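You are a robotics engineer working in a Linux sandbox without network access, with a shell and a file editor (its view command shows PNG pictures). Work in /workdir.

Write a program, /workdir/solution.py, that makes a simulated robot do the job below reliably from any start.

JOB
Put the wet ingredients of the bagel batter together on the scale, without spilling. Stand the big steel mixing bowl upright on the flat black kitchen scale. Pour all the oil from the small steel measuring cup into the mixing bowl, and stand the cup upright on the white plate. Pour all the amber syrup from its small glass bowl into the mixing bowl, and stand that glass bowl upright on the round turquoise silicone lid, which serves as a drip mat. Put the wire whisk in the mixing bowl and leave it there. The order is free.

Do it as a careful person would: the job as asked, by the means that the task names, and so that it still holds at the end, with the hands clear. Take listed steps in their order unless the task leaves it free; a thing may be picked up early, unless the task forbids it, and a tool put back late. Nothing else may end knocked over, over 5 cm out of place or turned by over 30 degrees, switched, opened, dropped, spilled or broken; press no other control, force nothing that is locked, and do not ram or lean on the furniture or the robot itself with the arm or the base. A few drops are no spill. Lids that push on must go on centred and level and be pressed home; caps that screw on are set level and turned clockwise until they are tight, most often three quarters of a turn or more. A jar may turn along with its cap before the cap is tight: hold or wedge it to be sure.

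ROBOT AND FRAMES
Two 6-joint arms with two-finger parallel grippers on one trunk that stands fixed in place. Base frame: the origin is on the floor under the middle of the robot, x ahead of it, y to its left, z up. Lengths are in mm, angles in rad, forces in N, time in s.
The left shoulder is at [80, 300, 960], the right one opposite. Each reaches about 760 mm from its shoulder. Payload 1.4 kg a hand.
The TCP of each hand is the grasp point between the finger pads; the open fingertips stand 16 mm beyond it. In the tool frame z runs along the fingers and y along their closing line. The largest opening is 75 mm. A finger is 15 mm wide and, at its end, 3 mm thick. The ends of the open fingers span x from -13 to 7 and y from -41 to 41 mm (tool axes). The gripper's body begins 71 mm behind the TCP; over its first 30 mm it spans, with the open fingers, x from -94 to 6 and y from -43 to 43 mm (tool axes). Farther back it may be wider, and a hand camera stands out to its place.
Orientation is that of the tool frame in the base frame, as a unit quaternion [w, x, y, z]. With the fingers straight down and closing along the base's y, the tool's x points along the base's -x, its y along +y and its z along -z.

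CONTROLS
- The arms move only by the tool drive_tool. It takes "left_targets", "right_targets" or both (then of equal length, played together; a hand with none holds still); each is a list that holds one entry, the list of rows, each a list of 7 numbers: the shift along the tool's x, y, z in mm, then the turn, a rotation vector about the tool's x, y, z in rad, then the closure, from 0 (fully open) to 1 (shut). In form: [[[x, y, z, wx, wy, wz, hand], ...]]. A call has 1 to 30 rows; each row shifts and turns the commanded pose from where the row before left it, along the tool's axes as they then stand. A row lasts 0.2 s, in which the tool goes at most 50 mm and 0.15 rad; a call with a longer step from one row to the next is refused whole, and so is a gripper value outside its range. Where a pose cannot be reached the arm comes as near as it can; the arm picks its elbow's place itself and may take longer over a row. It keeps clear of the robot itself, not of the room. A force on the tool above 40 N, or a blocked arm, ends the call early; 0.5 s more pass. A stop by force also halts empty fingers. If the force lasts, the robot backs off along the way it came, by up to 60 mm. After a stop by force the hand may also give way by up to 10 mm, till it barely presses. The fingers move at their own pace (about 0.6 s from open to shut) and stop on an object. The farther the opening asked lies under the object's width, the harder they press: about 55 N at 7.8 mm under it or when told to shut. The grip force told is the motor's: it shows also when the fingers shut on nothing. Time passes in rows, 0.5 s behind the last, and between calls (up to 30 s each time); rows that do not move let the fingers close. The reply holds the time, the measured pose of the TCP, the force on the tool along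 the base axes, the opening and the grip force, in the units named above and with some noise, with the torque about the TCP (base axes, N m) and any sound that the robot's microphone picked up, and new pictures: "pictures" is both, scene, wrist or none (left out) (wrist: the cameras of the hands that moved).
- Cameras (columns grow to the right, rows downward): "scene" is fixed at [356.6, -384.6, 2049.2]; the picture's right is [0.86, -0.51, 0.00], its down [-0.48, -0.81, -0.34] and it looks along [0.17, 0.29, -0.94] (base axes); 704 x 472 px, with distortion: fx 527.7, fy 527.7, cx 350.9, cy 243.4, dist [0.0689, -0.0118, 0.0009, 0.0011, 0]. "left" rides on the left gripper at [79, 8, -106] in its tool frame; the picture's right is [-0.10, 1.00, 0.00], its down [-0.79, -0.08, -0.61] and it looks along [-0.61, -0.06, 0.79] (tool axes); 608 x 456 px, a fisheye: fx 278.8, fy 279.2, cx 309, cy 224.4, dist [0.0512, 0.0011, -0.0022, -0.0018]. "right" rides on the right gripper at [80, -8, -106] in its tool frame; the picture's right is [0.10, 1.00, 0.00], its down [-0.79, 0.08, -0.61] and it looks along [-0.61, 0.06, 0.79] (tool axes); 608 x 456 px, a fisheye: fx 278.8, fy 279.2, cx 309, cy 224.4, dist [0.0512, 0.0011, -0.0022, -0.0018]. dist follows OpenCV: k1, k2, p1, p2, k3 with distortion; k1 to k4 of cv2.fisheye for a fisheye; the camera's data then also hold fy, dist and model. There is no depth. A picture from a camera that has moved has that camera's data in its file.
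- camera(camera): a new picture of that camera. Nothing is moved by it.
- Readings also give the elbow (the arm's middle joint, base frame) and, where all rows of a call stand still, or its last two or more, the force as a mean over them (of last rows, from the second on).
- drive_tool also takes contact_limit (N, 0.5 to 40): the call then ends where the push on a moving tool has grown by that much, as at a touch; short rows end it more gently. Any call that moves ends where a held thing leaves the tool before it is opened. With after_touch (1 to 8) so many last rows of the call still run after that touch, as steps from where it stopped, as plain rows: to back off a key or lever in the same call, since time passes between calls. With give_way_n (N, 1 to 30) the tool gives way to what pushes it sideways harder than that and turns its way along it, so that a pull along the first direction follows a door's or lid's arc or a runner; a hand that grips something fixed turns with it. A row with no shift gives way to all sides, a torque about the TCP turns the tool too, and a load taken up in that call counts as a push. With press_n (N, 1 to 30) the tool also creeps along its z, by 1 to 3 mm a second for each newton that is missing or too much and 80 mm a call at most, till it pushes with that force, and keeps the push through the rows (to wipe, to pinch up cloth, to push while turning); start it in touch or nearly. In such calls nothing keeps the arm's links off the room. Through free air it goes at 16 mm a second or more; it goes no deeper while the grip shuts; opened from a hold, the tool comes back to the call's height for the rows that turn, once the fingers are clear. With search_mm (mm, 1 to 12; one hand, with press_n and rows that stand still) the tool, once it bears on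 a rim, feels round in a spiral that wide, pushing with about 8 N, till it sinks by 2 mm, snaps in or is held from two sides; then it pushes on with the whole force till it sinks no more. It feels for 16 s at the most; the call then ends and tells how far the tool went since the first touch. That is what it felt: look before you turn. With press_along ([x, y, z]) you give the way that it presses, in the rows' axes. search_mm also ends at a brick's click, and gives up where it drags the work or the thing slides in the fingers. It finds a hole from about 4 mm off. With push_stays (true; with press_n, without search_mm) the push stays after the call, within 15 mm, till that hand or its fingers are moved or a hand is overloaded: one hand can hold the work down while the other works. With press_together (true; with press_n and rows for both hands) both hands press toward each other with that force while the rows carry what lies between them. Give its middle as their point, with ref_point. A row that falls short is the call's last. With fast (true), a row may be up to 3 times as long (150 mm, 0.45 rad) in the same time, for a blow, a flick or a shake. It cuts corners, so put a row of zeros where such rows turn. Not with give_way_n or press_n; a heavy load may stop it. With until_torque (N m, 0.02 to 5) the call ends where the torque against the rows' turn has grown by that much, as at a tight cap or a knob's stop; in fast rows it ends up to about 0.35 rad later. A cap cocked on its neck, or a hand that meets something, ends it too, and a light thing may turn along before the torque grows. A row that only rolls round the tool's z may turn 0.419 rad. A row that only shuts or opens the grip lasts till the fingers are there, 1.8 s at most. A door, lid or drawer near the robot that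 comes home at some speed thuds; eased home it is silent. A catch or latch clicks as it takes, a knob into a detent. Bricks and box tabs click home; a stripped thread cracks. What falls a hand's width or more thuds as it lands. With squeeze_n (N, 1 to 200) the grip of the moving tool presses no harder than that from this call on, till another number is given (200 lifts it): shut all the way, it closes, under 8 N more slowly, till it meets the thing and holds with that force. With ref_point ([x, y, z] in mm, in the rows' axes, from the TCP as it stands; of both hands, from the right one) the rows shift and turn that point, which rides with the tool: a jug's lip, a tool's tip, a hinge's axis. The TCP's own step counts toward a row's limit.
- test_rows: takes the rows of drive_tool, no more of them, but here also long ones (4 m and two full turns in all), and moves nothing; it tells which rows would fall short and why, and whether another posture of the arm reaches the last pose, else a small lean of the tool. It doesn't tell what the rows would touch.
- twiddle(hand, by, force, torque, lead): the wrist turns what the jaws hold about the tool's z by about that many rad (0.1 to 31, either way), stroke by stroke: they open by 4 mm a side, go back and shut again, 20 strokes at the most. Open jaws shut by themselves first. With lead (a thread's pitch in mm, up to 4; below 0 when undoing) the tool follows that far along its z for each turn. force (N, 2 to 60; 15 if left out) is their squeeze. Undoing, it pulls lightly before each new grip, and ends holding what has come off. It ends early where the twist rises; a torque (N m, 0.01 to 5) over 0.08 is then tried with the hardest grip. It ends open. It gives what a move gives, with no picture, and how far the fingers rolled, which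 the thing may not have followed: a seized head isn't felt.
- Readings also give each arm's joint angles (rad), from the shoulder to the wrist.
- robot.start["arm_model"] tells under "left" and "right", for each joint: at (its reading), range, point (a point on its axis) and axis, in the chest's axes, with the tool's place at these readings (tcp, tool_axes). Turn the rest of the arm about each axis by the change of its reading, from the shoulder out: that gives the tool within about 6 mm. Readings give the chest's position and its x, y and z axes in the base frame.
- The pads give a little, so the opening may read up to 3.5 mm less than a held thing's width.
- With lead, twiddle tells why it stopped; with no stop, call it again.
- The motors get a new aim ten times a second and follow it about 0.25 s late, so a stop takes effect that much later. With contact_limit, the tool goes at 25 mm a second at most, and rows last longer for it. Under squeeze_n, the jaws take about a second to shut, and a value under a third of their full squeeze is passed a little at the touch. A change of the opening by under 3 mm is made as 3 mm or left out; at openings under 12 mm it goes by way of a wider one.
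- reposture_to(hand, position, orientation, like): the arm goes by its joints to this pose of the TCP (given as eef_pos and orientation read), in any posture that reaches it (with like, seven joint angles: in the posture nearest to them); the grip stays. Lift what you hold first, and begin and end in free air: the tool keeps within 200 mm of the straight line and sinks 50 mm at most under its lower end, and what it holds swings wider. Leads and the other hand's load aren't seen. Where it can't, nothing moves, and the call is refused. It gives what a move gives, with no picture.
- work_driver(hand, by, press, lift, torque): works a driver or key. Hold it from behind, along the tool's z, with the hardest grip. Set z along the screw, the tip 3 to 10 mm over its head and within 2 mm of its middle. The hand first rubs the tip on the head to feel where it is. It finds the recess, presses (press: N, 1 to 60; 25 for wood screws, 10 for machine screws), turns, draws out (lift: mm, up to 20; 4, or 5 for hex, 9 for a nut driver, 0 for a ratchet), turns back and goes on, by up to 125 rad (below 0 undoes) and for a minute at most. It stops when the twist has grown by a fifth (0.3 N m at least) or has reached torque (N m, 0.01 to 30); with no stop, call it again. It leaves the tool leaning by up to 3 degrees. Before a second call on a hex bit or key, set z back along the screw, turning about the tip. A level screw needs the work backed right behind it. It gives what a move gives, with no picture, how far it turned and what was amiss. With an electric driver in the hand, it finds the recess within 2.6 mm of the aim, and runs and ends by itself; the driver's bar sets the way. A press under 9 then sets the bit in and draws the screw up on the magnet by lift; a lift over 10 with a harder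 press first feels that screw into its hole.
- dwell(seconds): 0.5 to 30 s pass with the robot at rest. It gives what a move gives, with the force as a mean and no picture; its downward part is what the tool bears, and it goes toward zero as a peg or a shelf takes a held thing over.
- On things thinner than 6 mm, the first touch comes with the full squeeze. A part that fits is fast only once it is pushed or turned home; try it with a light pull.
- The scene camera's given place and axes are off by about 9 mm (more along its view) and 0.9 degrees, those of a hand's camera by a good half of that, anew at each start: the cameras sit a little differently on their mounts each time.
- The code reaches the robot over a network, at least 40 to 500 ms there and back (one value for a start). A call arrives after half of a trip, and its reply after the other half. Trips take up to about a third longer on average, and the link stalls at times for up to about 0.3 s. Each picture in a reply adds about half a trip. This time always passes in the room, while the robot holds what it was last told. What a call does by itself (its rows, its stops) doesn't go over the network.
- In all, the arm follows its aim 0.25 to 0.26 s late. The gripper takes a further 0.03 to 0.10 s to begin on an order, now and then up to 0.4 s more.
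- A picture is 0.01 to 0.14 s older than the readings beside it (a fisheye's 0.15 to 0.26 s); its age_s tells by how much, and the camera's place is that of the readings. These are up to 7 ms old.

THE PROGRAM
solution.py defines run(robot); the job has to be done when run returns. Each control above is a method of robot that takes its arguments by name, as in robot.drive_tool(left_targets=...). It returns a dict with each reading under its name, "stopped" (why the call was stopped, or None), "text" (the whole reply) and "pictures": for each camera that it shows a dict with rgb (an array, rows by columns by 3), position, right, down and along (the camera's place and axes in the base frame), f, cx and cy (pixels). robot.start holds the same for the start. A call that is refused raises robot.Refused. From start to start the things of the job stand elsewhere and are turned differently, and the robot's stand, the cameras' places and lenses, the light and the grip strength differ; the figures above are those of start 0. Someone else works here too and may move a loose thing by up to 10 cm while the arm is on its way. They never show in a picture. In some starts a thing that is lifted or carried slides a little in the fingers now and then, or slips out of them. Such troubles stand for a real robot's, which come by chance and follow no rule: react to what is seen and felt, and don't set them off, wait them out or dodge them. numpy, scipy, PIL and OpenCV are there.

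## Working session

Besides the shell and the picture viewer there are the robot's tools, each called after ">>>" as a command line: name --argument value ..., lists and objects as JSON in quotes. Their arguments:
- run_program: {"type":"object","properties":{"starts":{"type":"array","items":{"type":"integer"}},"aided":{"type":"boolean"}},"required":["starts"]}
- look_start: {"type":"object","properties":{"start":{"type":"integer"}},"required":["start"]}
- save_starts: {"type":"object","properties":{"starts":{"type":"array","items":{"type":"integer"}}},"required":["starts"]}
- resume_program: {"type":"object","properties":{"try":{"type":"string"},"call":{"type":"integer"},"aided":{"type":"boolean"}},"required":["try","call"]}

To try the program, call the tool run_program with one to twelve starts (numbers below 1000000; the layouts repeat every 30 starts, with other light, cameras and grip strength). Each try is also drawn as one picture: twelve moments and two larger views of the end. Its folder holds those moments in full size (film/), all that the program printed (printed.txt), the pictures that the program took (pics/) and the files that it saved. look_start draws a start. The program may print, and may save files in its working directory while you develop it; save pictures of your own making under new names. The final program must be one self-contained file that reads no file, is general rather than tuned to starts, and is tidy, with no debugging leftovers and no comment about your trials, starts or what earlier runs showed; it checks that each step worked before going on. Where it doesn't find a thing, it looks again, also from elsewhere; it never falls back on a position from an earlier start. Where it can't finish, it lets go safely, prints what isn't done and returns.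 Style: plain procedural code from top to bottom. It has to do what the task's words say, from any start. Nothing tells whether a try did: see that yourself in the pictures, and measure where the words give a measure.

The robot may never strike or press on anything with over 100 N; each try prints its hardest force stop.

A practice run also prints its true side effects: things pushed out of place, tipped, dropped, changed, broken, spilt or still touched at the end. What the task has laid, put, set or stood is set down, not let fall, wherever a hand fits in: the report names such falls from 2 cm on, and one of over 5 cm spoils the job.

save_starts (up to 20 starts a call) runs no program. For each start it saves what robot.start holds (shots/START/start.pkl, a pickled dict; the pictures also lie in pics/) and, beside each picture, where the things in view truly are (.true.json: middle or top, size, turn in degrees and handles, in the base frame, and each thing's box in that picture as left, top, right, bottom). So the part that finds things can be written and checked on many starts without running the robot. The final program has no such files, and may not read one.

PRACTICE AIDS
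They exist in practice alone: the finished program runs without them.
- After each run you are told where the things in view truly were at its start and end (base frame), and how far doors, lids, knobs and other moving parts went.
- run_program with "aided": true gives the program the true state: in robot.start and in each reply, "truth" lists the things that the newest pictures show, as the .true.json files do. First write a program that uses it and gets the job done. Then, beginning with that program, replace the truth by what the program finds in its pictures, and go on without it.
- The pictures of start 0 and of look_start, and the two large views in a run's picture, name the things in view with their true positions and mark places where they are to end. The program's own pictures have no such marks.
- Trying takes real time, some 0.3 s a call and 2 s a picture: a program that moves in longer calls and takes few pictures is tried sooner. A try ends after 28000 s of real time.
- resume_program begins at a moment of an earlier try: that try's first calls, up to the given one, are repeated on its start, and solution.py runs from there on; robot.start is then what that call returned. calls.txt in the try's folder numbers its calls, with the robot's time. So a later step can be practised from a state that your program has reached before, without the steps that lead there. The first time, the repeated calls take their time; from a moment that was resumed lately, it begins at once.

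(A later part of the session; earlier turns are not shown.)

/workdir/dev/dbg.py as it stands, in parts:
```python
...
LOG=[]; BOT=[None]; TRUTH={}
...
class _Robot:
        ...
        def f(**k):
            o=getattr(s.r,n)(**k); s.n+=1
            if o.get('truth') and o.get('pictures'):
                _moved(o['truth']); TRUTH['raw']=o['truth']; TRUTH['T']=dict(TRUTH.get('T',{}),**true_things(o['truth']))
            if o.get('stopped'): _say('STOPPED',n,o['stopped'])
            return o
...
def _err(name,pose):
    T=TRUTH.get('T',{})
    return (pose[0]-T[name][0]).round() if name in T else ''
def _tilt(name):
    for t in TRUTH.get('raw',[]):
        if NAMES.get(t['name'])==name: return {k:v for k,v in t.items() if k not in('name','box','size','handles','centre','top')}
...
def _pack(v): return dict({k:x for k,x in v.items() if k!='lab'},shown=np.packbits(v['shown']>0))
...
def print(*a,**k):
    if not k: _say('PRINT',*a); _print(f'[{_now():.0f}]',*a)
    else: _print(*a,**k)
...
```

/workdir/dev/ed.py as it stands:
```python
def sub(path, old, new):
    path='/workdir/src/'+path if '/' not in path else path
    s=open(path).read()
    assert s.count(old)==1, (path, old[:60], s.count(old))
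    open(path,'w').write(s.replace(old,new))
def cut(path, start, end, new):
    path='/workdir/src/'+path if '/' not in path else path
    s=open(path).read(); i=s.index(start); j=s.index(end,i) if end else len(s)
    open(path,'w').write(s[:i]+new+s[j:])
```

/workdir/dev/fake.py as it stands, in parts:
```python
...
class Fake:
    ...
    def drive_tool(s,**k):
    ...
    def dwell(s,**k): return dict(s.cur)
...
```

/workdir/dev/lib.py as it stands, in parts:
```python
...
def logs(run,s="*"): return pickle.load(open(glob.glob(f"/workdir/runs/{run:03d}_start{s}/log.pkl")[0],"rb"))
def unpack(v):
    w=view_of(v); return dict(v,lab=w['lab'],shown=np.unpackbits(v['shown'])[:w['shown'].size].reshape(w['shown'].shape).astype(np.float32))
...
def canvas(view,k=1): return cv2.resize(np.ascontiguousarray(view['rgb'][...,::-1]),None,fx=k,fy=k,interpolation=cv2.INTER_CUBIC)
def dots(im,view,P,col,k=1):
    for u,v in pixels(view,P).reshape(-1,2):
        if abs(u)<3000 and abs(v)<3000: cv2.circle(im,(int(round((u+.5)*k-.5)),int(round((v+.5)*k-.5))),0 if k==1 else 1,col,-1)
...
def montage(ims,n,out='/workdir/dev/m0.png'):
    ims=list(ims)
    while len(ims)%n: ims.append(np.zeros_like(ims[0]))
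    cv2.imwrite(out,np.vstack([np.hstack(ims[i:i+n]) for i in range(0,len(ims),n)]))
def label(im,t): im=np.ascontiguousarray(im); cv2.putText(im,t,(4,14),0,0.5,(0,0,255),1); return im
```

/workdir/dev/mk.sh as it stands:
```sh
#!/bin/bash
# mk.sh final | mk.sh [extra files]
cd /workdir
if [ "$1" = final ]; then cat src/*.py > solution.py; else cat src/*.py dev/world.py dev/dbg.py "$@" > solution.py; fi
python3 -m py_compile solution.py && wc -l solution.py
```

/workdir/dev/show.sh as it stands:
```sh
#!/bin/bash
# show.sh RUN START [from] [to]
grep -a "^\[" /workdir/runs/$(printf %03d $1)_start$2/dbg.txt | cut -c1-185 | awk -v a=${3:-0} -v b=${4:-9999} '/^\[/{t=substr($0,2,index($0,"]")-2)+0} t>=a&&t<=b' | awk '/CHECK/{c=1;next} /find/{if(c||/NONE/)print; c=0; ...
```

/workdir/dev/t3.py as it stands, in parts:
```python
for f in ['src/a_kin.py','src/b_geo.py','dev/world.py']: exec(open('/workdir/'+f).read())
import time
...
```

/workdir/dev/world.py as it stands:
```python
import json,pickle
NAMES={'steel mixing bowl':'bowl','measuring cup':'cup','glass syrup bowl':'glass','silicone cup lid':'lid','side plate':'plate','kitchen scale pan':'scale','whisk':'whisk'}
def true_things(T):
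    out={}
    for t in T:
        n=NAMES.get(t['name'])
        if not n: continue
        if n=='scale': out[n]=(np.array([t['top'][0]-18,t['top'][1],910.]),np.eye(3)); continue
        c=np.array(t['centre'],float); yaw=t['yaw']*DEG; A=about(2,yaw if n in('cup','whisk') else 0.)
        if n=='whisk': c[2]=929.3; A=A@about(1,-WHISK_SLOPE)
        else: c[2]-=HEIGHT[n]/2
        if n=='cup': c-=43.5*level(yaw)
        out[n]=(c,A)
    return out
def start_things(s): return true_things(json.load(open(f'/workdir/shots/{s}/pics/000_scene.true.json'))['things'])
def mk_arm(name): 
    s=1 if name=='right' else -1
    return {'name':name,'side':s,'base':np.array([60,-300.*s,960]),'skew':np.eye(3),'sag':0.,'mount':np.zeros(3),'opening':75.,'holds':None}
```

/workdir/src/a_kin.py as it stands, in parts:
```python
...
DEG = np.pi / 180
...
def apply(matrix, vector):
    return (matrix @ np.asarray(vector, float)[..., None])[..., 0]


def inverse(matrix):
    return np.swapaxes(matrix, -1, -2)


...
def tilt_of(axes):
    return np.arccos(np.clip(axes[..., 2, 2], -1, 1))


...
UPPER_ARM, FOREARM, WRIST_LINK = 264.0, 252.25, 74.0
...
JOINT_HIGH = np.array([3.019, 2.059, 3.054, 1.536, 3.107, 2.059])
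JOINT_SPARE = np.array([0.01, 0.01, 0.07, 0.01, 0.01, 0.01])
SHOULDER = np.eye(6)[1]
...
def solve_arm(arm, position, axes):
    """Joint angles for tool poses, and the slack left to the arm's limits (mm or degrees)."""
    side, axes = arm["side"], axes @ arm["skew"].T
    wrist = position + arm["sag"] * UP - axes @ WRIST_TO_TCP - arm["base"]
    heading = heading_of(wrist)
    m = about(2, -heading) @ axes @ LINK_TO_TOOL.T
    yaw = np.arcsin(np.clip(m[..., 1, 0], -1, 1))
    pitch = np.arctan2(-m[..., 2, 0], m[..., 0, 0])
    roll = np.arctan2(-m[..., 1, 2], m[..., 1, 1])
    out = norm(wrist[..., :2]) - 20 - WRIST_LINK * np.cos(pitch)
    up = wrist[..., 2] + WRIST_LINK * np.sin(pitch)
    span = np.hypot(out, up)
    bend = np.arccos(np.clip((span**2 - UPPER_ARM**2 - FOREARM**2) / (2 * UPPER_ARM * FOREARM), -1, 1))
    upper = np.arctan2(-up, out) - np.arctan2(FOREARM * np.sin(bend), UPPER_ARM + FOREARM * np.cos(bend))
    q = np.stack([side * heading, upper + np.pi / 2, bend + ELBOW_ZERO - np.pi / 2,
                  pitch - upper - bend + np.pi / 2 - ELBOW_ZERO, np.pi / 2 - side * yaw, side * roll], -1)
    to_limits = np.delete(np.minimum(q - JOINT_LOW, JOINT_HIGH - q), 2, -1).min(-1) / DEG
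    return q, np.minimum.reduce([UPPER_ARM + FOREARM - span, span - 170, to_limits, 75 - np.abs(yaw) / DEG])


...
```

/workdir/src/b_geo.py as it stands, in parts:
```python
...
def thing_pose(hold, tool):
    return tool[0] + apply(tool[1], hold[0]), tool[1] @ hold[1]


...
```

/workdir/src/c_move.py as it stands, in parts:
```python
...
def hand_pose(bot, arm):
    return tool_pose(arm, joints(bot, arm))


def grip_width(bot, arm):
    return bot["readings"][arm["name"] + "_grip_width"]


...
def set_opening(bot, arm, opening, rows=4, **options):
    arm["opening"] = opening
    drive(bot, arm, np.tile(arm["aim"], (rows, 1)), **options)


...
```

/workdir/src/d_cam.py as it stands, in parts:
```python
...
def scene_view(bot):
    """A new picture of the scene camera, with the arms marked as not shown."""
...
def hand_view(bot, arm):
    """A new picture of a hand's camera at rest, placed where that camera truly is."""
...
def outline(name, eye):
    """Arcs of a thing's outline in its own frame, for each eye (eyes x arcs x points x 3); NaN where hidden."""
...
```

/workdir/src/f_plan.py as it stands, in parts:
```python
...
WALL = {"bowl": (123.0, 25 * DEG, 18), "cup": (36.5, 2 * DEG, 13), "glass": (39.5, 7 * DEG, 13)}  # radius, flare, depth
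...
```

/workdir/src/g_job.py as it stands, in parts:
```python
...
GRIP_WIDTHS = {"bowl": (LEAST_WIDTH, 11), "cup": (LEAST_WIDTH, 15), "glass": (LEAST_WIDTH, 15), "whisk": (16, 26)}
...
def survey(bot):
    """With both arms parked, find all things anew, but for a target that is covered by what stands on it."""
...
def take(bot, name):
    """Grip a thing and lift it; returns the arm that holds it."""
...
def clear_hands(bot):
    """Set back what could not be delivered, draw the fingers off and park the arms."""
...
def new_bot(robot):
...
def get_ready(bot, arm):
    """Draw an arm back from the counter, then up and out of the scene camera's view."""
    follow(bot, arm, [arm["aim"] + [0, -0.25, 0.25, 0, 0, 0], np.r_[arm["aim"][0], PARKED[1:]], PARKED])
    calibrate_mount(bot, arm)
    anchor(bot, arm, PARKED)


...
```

```bash
cd /workdir && cp -r src old/v17 && python3 - <<'EOF'
exec(open('dev/ed.py').read())
sub('a_kin.py',"JOINT_SPARE = np.array([0.01, 0.01, 0.07, 0.01, 0.01, 0.01])","JOINT_SPARE = np.array([0.01, 0.01, 0.22, 0.01, 0.01, 0.01])\nLONGEST_SPAN = 511.0  # of shoulder to forearm's end; a straighter arm reads forces that are not there")
sub('a_kin.py',"""    bend = np.arccos(np.clip((span**2 - UPPER_ARM**2 - FOREARM**2) / (2 * UPPER_ARM * FOREARM), -1, 1))""",
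"""    bend = np.arccos((np.clip(span, 100, LONGEST_SPAN)**2 - UPPER_ARM**2 - FOREARM**2) / (2 * UPPER_ARM * FOREARM))""")
sub('a_kin.py',"[UPPER_ARM + FOREARM - span, span - 170","[LONGEST_SPAN + 1 - span, span - 170")
EOF
cat > dev/e6.py <<'EOF'

def run(robot):
    robot=_Robot(robot); bot=new_bot(robot)
    for arm in bot['arms']: get_ready(bot,arm)
    GRIP_WIDTHS['bowl']=(-1,70)
    for flare,depth in ((20,28),(20,24),(20,32)):
        WALL['bowl']=(123.0,flare*DEG,depth)
        try:
            survey(bot)
            arm=take(bot,'bowl')
            robot.dwell(seconds=1); set_opening(bot,arm,0,1); scene_view(bot)
            p=thing_pose(arm['hold'],hand_pose(bot,arm))
            print('RES',flare,depth,arm['name'],'side',np.sign(arm['hold'][0][1]),'w',grip_width(bot,arm),'bel-true',_err('bowl',p),f'bel tilt {tilt_of(p[1])/DEG:.0f}',_tilt('bowl'))
            v=hand_view(bot,arm); LOG.append({'kind':'held','view':_pack(v),'arm':dict(arm),'tool':hand_pose(bot,arm),'w':grip_width(bot,arm),'raw':TRUTH['raw'],'depth':depth})
        except Setback as e: print('RES',flare,depth,e)
        try: clear_hands(bot)
        except Setback as e: print(e)
    pickle.dump(LOG,open('log.pkl','wb'))
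EOF
dev/mk.sh dev/e6.py
```

```text
1447 solution.py
```

>>> run_program --starts '[10,26,9,20]' --aided true

```text
start 10: the program ran to its end; ended at 252 s after 111 calls; force stops 0; side effects: none; picture: runs/026_start10/film.png
truly, at the start (base frame, mm): steel mixing bowl middle [510.0, -420.0, 972.0], turned -90.0 degrees; kitchen scale pan top [628.0, -160.0, 928.0], turned -90.0 degrees; measuring cup middle [732.0, 60.0, 936.0], turned 0.0 degrees; side plate middle [458.0, 202.0, 920.0], turned -83.0 degrees; glass syrup bowl middle [808.0, -283.0, 935.0], turned -8.0 degrees; silicone cup lid middle [713.0, -436.0, 920.0], turned 94.0 degrees; whisk middle [440.0, -150.0, 937.0], turned 90.0 degrees; baking unit top drawer middle [609.0, 150.0, 723.0], slid to 0.0 (shut 0.0, open 380.0); bowl cupboard drawer middle [609.0, -475.0, 734.0], slid to 0.0 (shut 0.0, open 380.0)
truly, at the end (base frame, mm): steel mixing bowl middle [579.0, -445.0, 972.0], turned -98.0 degrees; kitchen scale pan top [628.0, -160.0, 928.0], turned -90.0 degrees; measuring cup middle [732.0, 60.0, 936.0], turned 0.0 degrees; side plate middle [458.0, 202.0, 920.0], turned -83.0 degrees; glass syrup bowl middle [808.0, -283.0, 935.0], turned -8.0 degrees; silicone cup lid middle [713.0, -436.0, 920.0], turned 94.0 degrees; whisk middle [440.0, -150.0, 937.0], turned 90.0 degrees
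truly, parts that move: baking unit top drawer slides from 0 (shut) to 380 (open) mm: 0 at the start, 0 to 0 on the way, 0 at the end; bowl cupboard drawer slides from 0 (shut) to 380 (open) mm: 0 at the start, 0 to 0 on the way, 0 at the end; kitchen scale tare button slides from 0 (shut) to 2 (open) mm: -0 at the start, -0 to -0 on the way, -0 at the end
[70] RES 20 28 right side -1.0 w 13.7 bel-true [-20.  13. -34.] bel tilt 5 {'yaw': -84.0, 'tilt': 12, 'foot_top_z': [958.0, 1142.0]}
[145] RES 20 24 right side -1.0 w 6.0 bel-true [-5.  2.  4.] bel tilt 4 {'yaw': -89.0, 'tilt': 5, 'foot_top_z': [939.0, 1096.0]}
[217] RES 20 32 right side 1.0 w 5.0 bel-true [-0. 14. 54.] bel tilt 1 {'yaw': -94.0, 'tilt': 16, 'foot_top_z': [873.0, 1092.0]}

start 26: the program ran to its end; ended at 245 s after 116 calls; force stops 0; side effects: none; picture: runs/026_start26/film.png
truly, at the start (base frame, mm): steel mixing bowl middle [492.0, -509.0, 972.0], turned -174.0 degrees; kitchen scale pan top [628.0, -160.0, 928.0], turned -90.0 degrees; measuring cup middle [732.0, 60.0, 936.0], turned 0.0 degrees; side plate middle [504.0, 192.0, 920.0], turned -166.0 degrees; glass syrup bowl middle [786.0, -263.0, 935.0], turned 16.0 degrees; silicone cup lid middle [719.0, -502.0, 920.0], turned -96.0 degrees; whisk middle [440.0, -150.0, 937.0], turned 90.0 degrees; baking unit top drawer middle [609.0, 150.0, 723.0], slid to 0.0 (shut 0.0, open 380.0); bowl cupboard drawer middle [609.0, -475.0, 734.0], slid to 0.0 (shut 0.0, open 380.0)
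truly, at the end (base frame, mm): steel mixing bowl middle [533.0, -494.0, 972.0], turned -173.0 degrees; kitchen scale pan top [628.0, -160.0, 928.0], turned -90.0 degrees; measuring cup middle [732.0, 60.0, 936.0], turned 0.0 degrees; side plate middle [504.0, 192.0, 920.0], turned -166.0 degrees; glass syrup bowl middle [786.0, -263.0, 935.0], turned 16.0 degrees; silicone cup lid middle [719.0, -502.0, 920.0], turned -96.0 degrees; whisk middle [440.0, -150.0, 937.0], turned 90.0 degrees
truly, parts that move: baking unit top drawer slides from 0 (shut) to 380 (open) mm: 0 at the start, 0 to 0 on the way, 0 at the end; bowl cupboard drawer slides from 0 (shut) to 380 (open) mm: 0 at the start, 0 to 0 on the way, 0 at the end; kitchen scale tare button slides from 0 (shut) to 2 (open) mm: -0 at the start, -0 to -0 on the way, -0 at the end
[67] RES 20 28 right side -1.0 w 7.9 bel-true [-8.  2.  9.] bel tilt 3 {'yaw': -172.0, 'tilt': 6, 'foot_top_z': [935.0, 1093.0]}
[141] RES 20 24 right side -1.0 w 7.2 bel-true [-3.  2. 12.] bel tilt 2 {'yaw': -173.0, 'tilt': 6, 'foot_top_z': [938.0, 1100.0]}
[219] RES 20 32 right side 1.0 w 13.9 bel-true [-16. -14. -31.] bel tilt 3 {'yaw': -178.0, 'tilt': 13, 'foot_top_z': [961.0, 1159.0]}

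start 9: the program ran to its end; ended at 253 s after 103 calls; force stops 0; side effects: none; picture: runs/026_start9/film.png
truly, at the start (base frame, mm): steel mixing bowl middle [510.0, -220.0, 972.0], turned -90.0 degrees; kitchen scale pan top [628.0, 40.0, 928.0], turned -90.0 degrees; measuring cup middle [732.0, 260.0, 936.0], turned 0.0 degrees; side plate middle [497.0, 361.0, 920.0], turned -176.0 degrees; glass syrup bowl middle [799.0, -87.0, 935.0], turned 68.0 degrees; silicone cup lid middle [723.0, -293.0, 920.0], turned -178.0 degrees; whisk middle [440.0, 50.0, 937.0], turned 90.0 degrees; baking unit top drawer middle [609.0, 350.0, 723.0], slid to 0.0 (shut 0.0, open 380.0); bowl cupboard drawer middle [609.0, -275.0, 734.0], slid to 0.0 (shut 0.0, open 380.0); kitchen scale tare button middle [524.0, -15.0, 929.0], slid to -0.0 (shut 0.0, open 2.0); kitchen scale middle [610.0, 40.0, 919.0], turned -90.0 degrees
truly, at the end (base frame, mm): steel mixing bowl middle [564.0, -245.0, 972.0], turned -91.0 degrees; kitchen scale pan top [628.0, 40.0, 928.0], turned -90.0 degrees; measuring cup middle [732.0, 260.0, 936.0], turned 0.0 degrees; side plate middle [497.0, 361.0, 920.0], turned -176.0 degrees; glass syrup bowl middle [799.0, -87.0, 935.0], turned 68.0 degrees; silicone cup lid middle [723.0, -293.0, 920.0], turned -178.0 degrees; whisk middle [440.0, 50.0, 937.0], turned 90.0 degrees
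truly, parts that move: baking unit top drawer slides from 0 (shut) to 380 (open) mm: 0 at the start, 0 to 0 on the way, 0 at the end; bowl cupboard drawer slides from 0 (shut) to 380 (open) mm: 0 at the start, 0 to 0 on the way, 0 at the end; kitchen scale tare button slides from 0 (shut) to 2 (open) mm: -0 at the start, -0 to -0 on the way, -0 at the end
[75] RES 20 28 right side -1.0 w 13.1 bel-true [-15.  10. -20.] bel tilt 4 {'yaw': -88.0, 'tilt': 9, 'foot_top_z': [955.0, 1132.0]}
[149] RES 20 24 right side -1.0 w 6.1 bel-true [1. 5. 1.] bel tilt 3 {'yaw': -91.0, 'tilt': 3, 'foot_top_z': [954.0, 1095.0]}
[226] RES 20 32 right side -1.0 w 13.3 bel-true [-15.  12. -18.] bel tilt 4 {'yaw': -89.0, 'tilt': 7, 'foot_top_z': [957.0, 1128.0]}

start 20: the program ran to its end; ended at 255 s after 111 calls; force stops 0; side effects: none; picture: runs/026_start20/film.png
truly, at the start (base frame, mm): steel mixing bowl middle [510.0, -120.0, 972.0], turned -90.0 degrees; kitchen scale pan top [628.0, 140.0, 928.0], turned -90.0 degrees; measuring cup middle [732.0, 360.0, 936.0], turned 0.0 degrees; side plate middle [498.0, 456.0, 920.0], turned -14.0 degrees; glass syrup bowl middle [713.0, -17.0, 935.0], turned 86.0 degrees; silicone cup lid middle [729.0, -222.0, 920.0], turned -91.0 degrees; whisk middle [440.0, 150.0, 937.0], turned 90.0 degrees; kitchen scale tare button middle [524.0, 85.0, 929.0], slid to -0.0 (shut 0.0, open 2.0); kitchen scale middle [610.0, 140.0, 919.0], turned -90.0 degrees; bowl cupboard drawer middle [609.0, -175.0, 734.0], slid to 0.0 (shut 0.0, open 380.0); baking unit top drawer middle [609.0, 450.0, 723.0], slid to 0.0 (shut 0.0, open 380.0)
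truly, at the end (base frame, mm): steel mixing bowl middle [530.0, -169.0, 972.0], turned -92.0 degrees; kitchen scale pan top [628.0, 140.0, 928.0], turned -90.0 degrees; measuring cup middle [732.0, 360.0, 936.0], turned 0.0 degrees; side plate middle [498.0, 456.0, 920.0], turned -14.0 degrees; glass syrup bowl middle [713.0, -17.0, 935.0], turned 86.0 degrees; silicone cup lid middle [729.0, -222.0, 920.0], turned -91.0 degrees; whisk middle [440.0, 150.0, 937.0], turned 90.0 degrees
truly, parts that move: kitchen scale tare button slides from 0 (shut) to 2 (open) mm: -0 at the start, -0 to -0 on the way, -0 at the end; bowl cupboard drawer slides from 0 (shut) to 380 (open) mm: 0 at the start, 0 to 0 on the way, 0 at the end; baking unit top drawer slides from 0 (shut) to 380 (open) mm: 0 at the start, 0 to 0 on the way, 0 at the end
[76] RES 20 28 left side 1.0 w 7.8 bel-true [-1. -1. 11.] bel tilt 5 {'yaw': -92.0, 'tilt': 9, 'foot_top_z': [918.0, 1098.0]}
[154] RES 20 24 right side -1.0 w 6.1 bel-true [-6.  1.  9.] bel tilt 2 {'yaw': -92.0, 'tilt': 5, 'foot_top_z': [947.0, 1103.0]}
[227] RES 20 32 left side -1.0 w 13.0 bel-true [-11.  20. -23.] bel tilt 5 {'yaw': -90.0, 'tilt': 8, 'foot_top_z': [955.0, 1127.0]}
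```

```bash
cd /workdir && cat > dev/t47.py <<'EOF'
exec(open('/workdir/dev/lib.py').read())
ims=[]
for s in (10,26,9):
    for e in logs(26,s):
        if e['kind']!='held': continue
        v=unpack(e['view']); im=canvas(v); p=thing_pose(e['arm']['hold'],e['tool'])
        arcs=outline('bowl',apply(inverse(p[1]),v['position']-p[0])[None])[0]@p[1].T+p[0]
        dots(im,v,arcs[~np.isnan(arcs).any(-1)],(0,255,0))
        ims.append(label(im,f"{s} d{e['depth']} w{e['w']}"))
montage(ims,3)
EOF
python3 dev/t47.py; dev/show.sh 26 10 150 260
```

```text
[151.9]   settle 2 calls, off [-0.8 -0.4 -2.8] 0.0 deg
[153.4]   settle 1 calls, off [ 0.9 -0.4 -0.2] 0.0 deg
[157.6]   lower 2 calls, left 31.0 lag -7.5
[157.6] LET_GO right call 68
[157.6]   width 6.0
[167.5]   ** TRUE MOVE bowl [ 32. -14. -45.] to [ 552. -447.  910.] {'yaw': -89.0, 'tilt': 0, : [910.0, 1035.0]}
[167.5] TAKE bowl call 73
[167.5] GRIP bowl 5.5 right 1 [35. 36. -0. -0.]
[187.1]   find radi bowl match 0.82 edge 0.66 at [ 552. -445.  910.] err [-0.  2.  0.] moved [ 0. -0.  0.]
[189.0]   sight bowl 0.53 shift [5. 2. 0.] skew [-0.4  0.2 -0.1] sag 2.9 err [4. 5. 0.]
[198.2]   settle 1 calls, off [0.4 0.8 1.2] 0.2 deg
[198.2]   find radi bowl match 0.74 edge 0.68 at [ 557. -442.  910.] err [5. 5. 0.] moved [0. 0. 0.]
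[201.4]   settle 1 calls, off [-0.1  0.1 -1.1] 0.3 deg
[208.5]   lower 5 calls, left -2.2 lag 3.2
[216.8] PRINT RES 20 32 right side 1.0 w 5.0 bel-true [-0. 14. 54.] bel tilt 1 {'yaw': -94.0, 'tilt': 16, : [873.0, 1092.0]}
[233.8]   settle 9 calls, off [-2.4  2.5 -4.9] 1.5 deg
[237.9]   settle 3 calls, off [0.7 0.5 0.4] 0.5 deg
[242.1]   lower 2 calls, left 47.6 lag 61.0
[242.1] LET_GO right call 107
[242.1]   width 6.6
```

View /workdir/dev/m0.png

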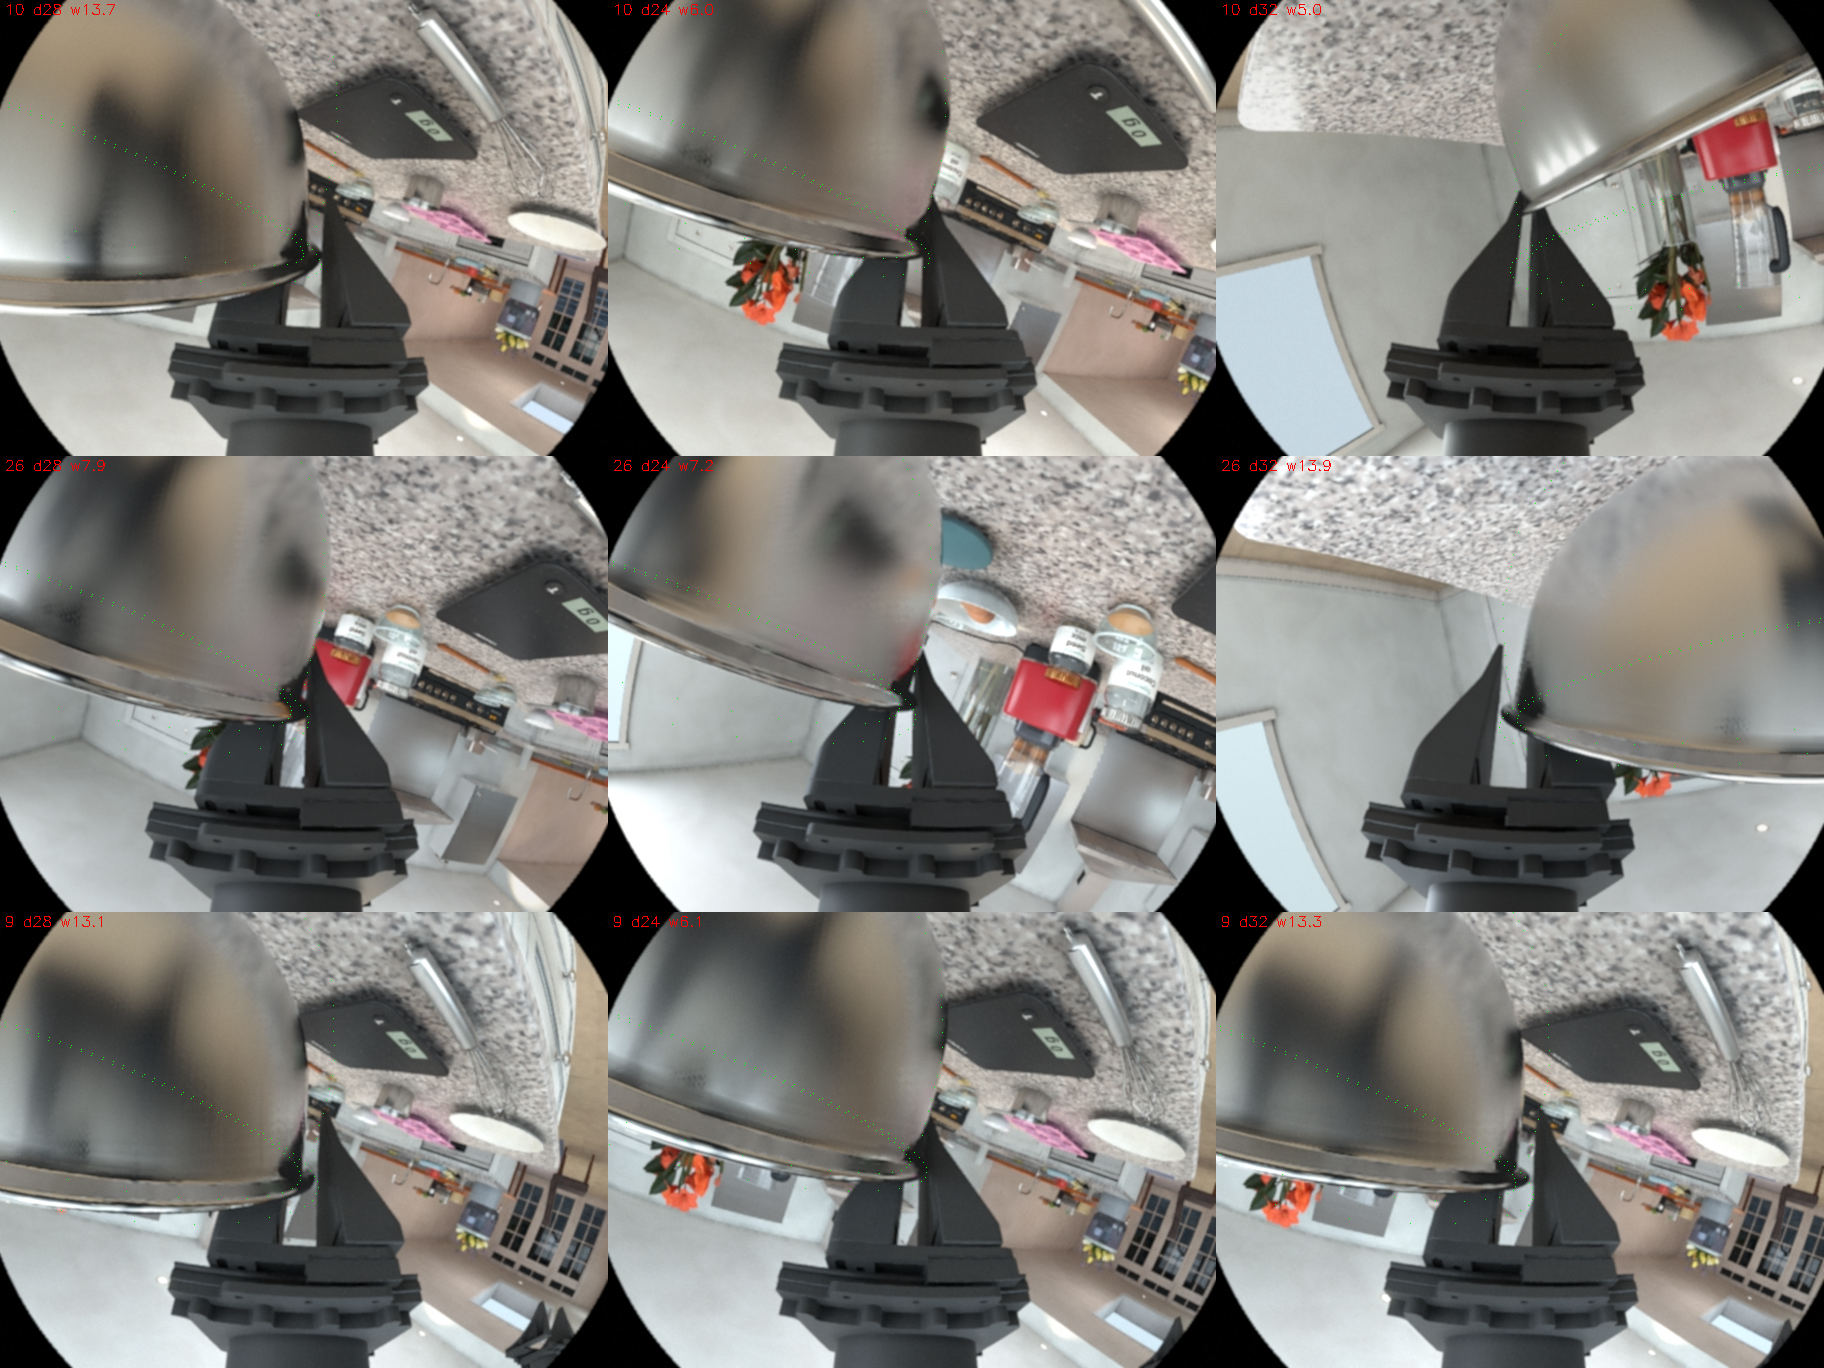

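```bash
cd /workdir && sed -n 73,92p runs/026_start10/calls.txt; ls runs/026_start10/film; dev/show.sh 26 10 0 75; dev/show.sh 23 10 0 110;  dev/show.sh 23 26 0 170
```

```text
73 167.9 s camera
74 181.3 s drive_tool
75 187.1 s drive_tool
76 187.4 s camera
77 189.0 s drive_tool
78 196.7 s drive_tool
79 198.2 s drive_tool
80 198.7 s camera
81 201.4 s drive_tool
82 203.5 s drive_tool
83 204.7 s drive_tool
84 206.0 s drive_tool
85 207.3 s drive_tool
86 208.5 s drive_tool
87 210.8 s drive_tool
88 213.9 s drive_tool
89 215.7 s dwell
90 216.8 s drive_tool
91 217.1 s camera
92 218.3 s drive_tool
00_0s.png
01_20s.png
02_51s.png
03_67s.png
04_82s.png
05_97s.png
06_126s.png
07_144s.png
08_163s.png
09_187s.png
10_217s.png
11_252s.png
[ 19.4] TAKE bowl call 11
[ 19.4] GRIP bowl 4.7 right -1 [-52.  33.  -0.   0.]
[ 41.2]   find radi bowl match 0.84 edge 0.69 at [ 507. -411.  910.] err [-3.  9.  0.] moved [1. 0. 0.]
[ 43.2]   sight bowl 0.55 shift [ 5. -7.  0.] skew [1.4 0.6 0.2] sag -0.1 err [2. 2. 0.]
[ 52.3]   settle 1 calls, off [0.3 0.6 1.2] 0.4 deg
[ 52.3]   find radi bowl match 0.78 edge 0.70 at [ 513. -419.  910.] err [3. 1. 0.] moved [ 1. -0.  0.]
[ 55.4]   settle 1 calls, off [-0.2  0.3  0.3] 0.3 deg
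[ 61.3]   lower 4 calls, left 0.8 lag 2.5
[ 69.7] PRINT RES 20 28 right side -1.0 w 13.7 bel-true [-20.  13. -34.] bel tilt 5 {'yaw': -84.0, 'tilt': 12, : [958.0, 1142.0]}
[ 19.4] TAKE bowl call 11
[ 19.4] GRIP bowl 4.7 right 1 [62. 33. -0. -0.]
[ 39.8]   find radi bowl match 0.85 edge 0.68 at [ 507. -411.  910.] err [-3.  9.  0.] moved [-0.  0.  0.]
[ 41.7]   sight bowl 0.52 shift [ 4. -7.  0.] skew [-0.2  0.1 -0.1] sag 3.3 err [0. 1. 0.]
[ 51.3]   settle 1 calls, off [ 0.6  0.4 -1.8] 0.2 deg
[ 51.3]   find radi bowl match 0.82 edge 0.68 at [ 511. -418.  910.] err [1. 2. 0.] moved [0. 0. 0.]
[ 54.1]   settle 1 calls, off [-0.5  1.1 -1.1] 0.2 deg
[ 60.0]   lower 4 calls, left 0.7 lag 2.1
[ 65.4] PUT right call 25
[ 65.4]   hold bowl 0.55 width 4.6 change [ 7. 13. -1.] [0. 0. 0.] eb [10. 12. 43.] after [12. 26. 43.] tilt 2->2 {'yaw': -86.0, 'tilt': 18, : [880.0, 1104.0]}
[ 79.7]   settle 5 calls, off [1.4 0.4 2.8] 0.8 deg
[ 79.7]   hold bowl 0.54 width 4.5 change [ -9. -10.   6.] [-0. -0. -0.] eb [11. 24. 37.] after [15. 10. 37.] tilt 5->5 {'yaw': -88.0, 'tilt': 12, : [910.0, 1087.0]}
[ 89.7]   settle 6 calls, off [0.6 1.2 1. ] 0.5 deg
[ 93.8]   ANCHOR aim [ 13.  16.  97.  19. 108.  38.] read [ 12.  12.  95.  11. 109.  40.] time: 93.8
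[ 94.9] PRINT Setback: the right arm did not get through
[ 94.9] PUT right call 43
[ 94.9]   find radi scale match 0.12 NONE
[ 94.9]   hold bowl 0.69 width 5.4 change [ 7.  5. -7.] [-0.  0.  0.] eb [17. -4. 17.] after [11.  6. 17.] tilt 4->4 {'yaw': -85.0, 'tilt': 1, : [925.0, 1057.0]}
[104.3]   settle 4 calls, off [ 3.1 -1.2  1.9] 1.0 deg
[104.3]   hold bowl 0.58 width 4.5 change [-3. -4.  1.] [ 0.  0. -0.] eb [17. 15. 36.] after [17. 10. 36.] tilt 5->5 {'yaw': -86.0, 'tilt': 11, : [907.0, 1088.0]}
[ 20.1] TAKE bowl call 11
[ 20.1] GRIP bowl 4.8 right 1 [68. 33.  0.  0.]
[ 35.9]   find radi bowl match 0.88 edge 0.69 at [ 482. -514.  910.] err [-10.  -5.   0.] moved [-0.  0.  0.]
[ 37.6]   sight bowl 0.50 shift [ 7. 10.  0.] skew [1.5 1.9 3.2] sag 3.1 err [-3.  4.  0.]
[ 45.7]   settle 0 calls, off [-0.8 -0.   3.9] 0.5 deg
[ 45.7]   find radi bowl match 0.84 edge 0.71 at [ 489. -505.  910.] err [-3.  4.  0.] moved [1. 0. 0.]
[ 49.9]   settle 2 calls, off [-1.1 -0.2 -0.4] 0.2 deg
[ 55.7]   lower 4 calls, left 0.6 lag 2.5
[ 61.1] PUT right call 25
[ 61.1]   hold bowl 0.66 width 6.0 change [ 10.   3. -13.] [-0. -0.  0.] eb [ -2. -10.  -5.] after [-10.   4.  -5.] tilt 3->3 {'yaw': -166.0, 'tilt': 1, : [962.0, 10
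[ 71.1]   settle 1 calls, off [-2.3 -0.7 -2.5] 1.0 deg
[ 71.1]   hold bowl 0.71 width 6.0 change [-4. -4.  4.] [0. 0. 0.] eb [-1. 11. -1.] after [ 0.  4. -1.] tilt 3->3 {'yaw': -165.0, 'tilt': 6, : [948.0, 1110.0]}
[ 73.5]   settle 1 calls, off [-0.7  0.3 -1.3] 0.4 deg
[ 77.6]   lower 2 calls, left 26.8 lag -14.8
[ 77.6] LET_GO right call 33
[ 77.6]   width 6.0
[ 87.5]   ** TRUE MOVE bowl [ 24.  14. -39.] to [ 645. -112.  928.] {'yaw': -166.0, 'tilt': 0, : [928.0, 1053.0]}
[ 87.5] TAKE glass call 38
[ 87.5] GRIP glass 23.0 right 1 [74. 30. 15.  5.]
[104.3]   find radi glass match 0.98 edge 0.73 at [ 783. -262.  910.] err [-3.  1.  0.] moved [ 0. -0.  0.]
[106.2]   sight glass 0.69 shift [1. 1. 0.] skew [ 1.5 -0.5  1. ] sag 4.9 err [-3.  2.  0.]
[120.9]   settle 5 calls, off [0.6 0.2 3.7] 0.5 deg
[120.9]   find radi glass match 0.41 NONE
[122.6]   sight glass 0.44 shift [ 5. -1.  0.] skew [2.5 1.8 1.6] sag 6.1 err [2. 1. 0.]
[130.8]   settle 5 calls, off [ 0.7  0.5 -1.8] 0.1 deg
[137.3]   lower 4 calls, left -7.7 lag -0.6
[143.2] POUR right call 61
[144.2]   hold glass 0.47 width 5.8 change [0. 2. 9.] [-2. -6.  2.] eb [0. 1. 9.] after [8. 2. 4.] tilt 2->4 {'yaw': 19.0, 'tilt': 3, : [947.0, 1004.0]}
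[155.9]   settle 1 calls, off [-0.8 -0.4 -4.6] 0.7 deg
[155.9]   find radi bowl match 0.70 edge 0.62 at [ 651. -112.  928.] err [ 6. -0.  0.] moved [ 1. -2.  0.]
```

```bash
cd /workdir && cat > dev/e8.py <<'EOF'

def run(robot):
    z=[[0,0,0,0,0,0,1-62/75]]
    robot.drive_tool(right_targets=[z],pictures='both')
    for k in range(2):
        r=robot.drive_tool(right_targets=[[[0,0,0,0,0,0,1.]]*(5 if k==0 else 2)],pictures='both'); print(r['right_grip_width'],r['right_eef_pos'],r['right_orientation'])
    w,x,y,zz=r['right_orientation']; R=Rotation.from_quat([x,y,zz,w]).as_matrix()
    for k in range(3):
        r=robot.drive_tool(right_targets=[[list(R.T@[0,0,7.])+[0,0,0,1.]]*4],pictures='both'); print(r['right_grip_width'],r['right_eef_pos'],r['right_orientation'])
EOF
dev/mk.sh dev/e8.py
```

```text
1438 solution.py
```

>>> resume_program --try "026_start10" --call 86 --aided true

```text
start 10: the program ran to its end; ended at 220 s after 6 calls; force stops 0; side effects: mixing bowl is still touched; picture: runs/027_start10/film.png
truly, at the start (base frame, mm): steel mixing bowl middle [510.0, -420.0, 972.0], turned -90.0 degrees; kitchen scale pan top [628.0, -160.0, 928.0], turned -90.0 degrees; measuring cup middle [732.0, 60.0, 936.0], turned 0.0 degrees; side plate middle [458.0, 202.0, 920.0], turned -83.0 degrees; glass syrup bowl middle [808.0, -283.0, 935.0], turned -8.0 degrees; silicone cup lid middle [713.0, -436.0, 920.0], turned 94.0 degrees; whisk middle [440.0, -150.0, 937.0], turned 90.0 degrees; baking unit top drawer middle [609.0, 150.0, 723.0], slid to 0.0 (shut 0.0, open 380.0); bowl cupboard drawer middle [609.0, -475.0, 734.0], slid to 0.0 (shut 0.0, open 380.0)
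truly, at the end (base frame, mm): steel mixing bowl middle [546.0, -451.0, 998.0], turned -95.0 degrees; kitchen scale pan top [628.0, -160.0, 928.0], turned -90.0 degrees; measuring cup middle [732.0, 60.0, 936.0], turned 0.0 degrees; side plate middle [458.0, 202.0, 920.0], turned -83.0 degrees; glass syrup bowl middle [808.0, -283.0, 935.0], turned -8.0 degrees; silicone cup lid middle [713.0, -436.0, 920.0], turned 94.0 degrees; whisk middle [440.0, -150.0, 937.0], turned 90.0 degrees; kitchen scale tare button middle [524.0, -215.0, 929.0], slid to -0.0 (shut 0.0, open 2.0); bowl cupboard drawer middle [609.0, -475.0, 734.0], slid to 0.0 (shut 0.0, open 380.0); egg middle [870.0, -492.0, 936.0], turned 167.0 degrees; kitchen scale middle [610.0, -160.0, 919.0], turned -90.0 degrees; egg bowl middle [885.0, -490.0, 935.0], turned -90.0 degrees
truly, parts that move: baking unit top drawer slides from 0 (shut) to 380 (open) mm: 0 at the start, 0 to 0 on the way, 0 at the end; bowl cupboard drawer slides from 0 (shut) to 380 (open) mm: 0 at the start, 0 to 0 on the way, 0 at the end; kitchen scale tare button slides from 0 (shut) to 2 (open) mm: -0 at the start, -0 to -0 on the way, -0 at the end
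[0] 14.1 [487.4, -541.0, 999.7] [0.446, 0.343, 0.827, -0.003]
[0] 14.1 [487.5, -541.0, 999.7] [0.446, 0.343, 0.827, -0.003]
[0] 14.1 [482.8, -539.1, 1012.6] [0.429, 0.346, 0.834, -0.002]
[0] 14.1 [482.7, -540.0, 1037.1] [0.427, 0.346, 0.835, -0.003]
[0] 24.1 [484.0, -541.3, 1074.2] [0.438, 0.345, 0.83, 0.0]
```

```bash
cd /workdir && ls runs/027_start10/pics | head -40; python3 - <<'EOF'
exec(open('/workdir/dev/lib.py').read())
fs=sorted(glob.glob('runs/027_start10/pics/*right.png'))
montage([label(cv2.imread(f),f[-14:]) for f in fs[-6:]],3)
EOF
```

```text
111_right.json
111_right.png
111_scene.json
111_scene.png
112_right.json
112_right.png
112_scene.json
112_scene.png
113_right.json
113_right.png
113_scene.json
113_scene.png
114_right.json
114_right.png
114_scene.json
114_scene.png
115_right.json
115_right.png
115_scene.json
115_scene.png
116_right.json
116_right.png
116_scene.json
116_scene.png
```

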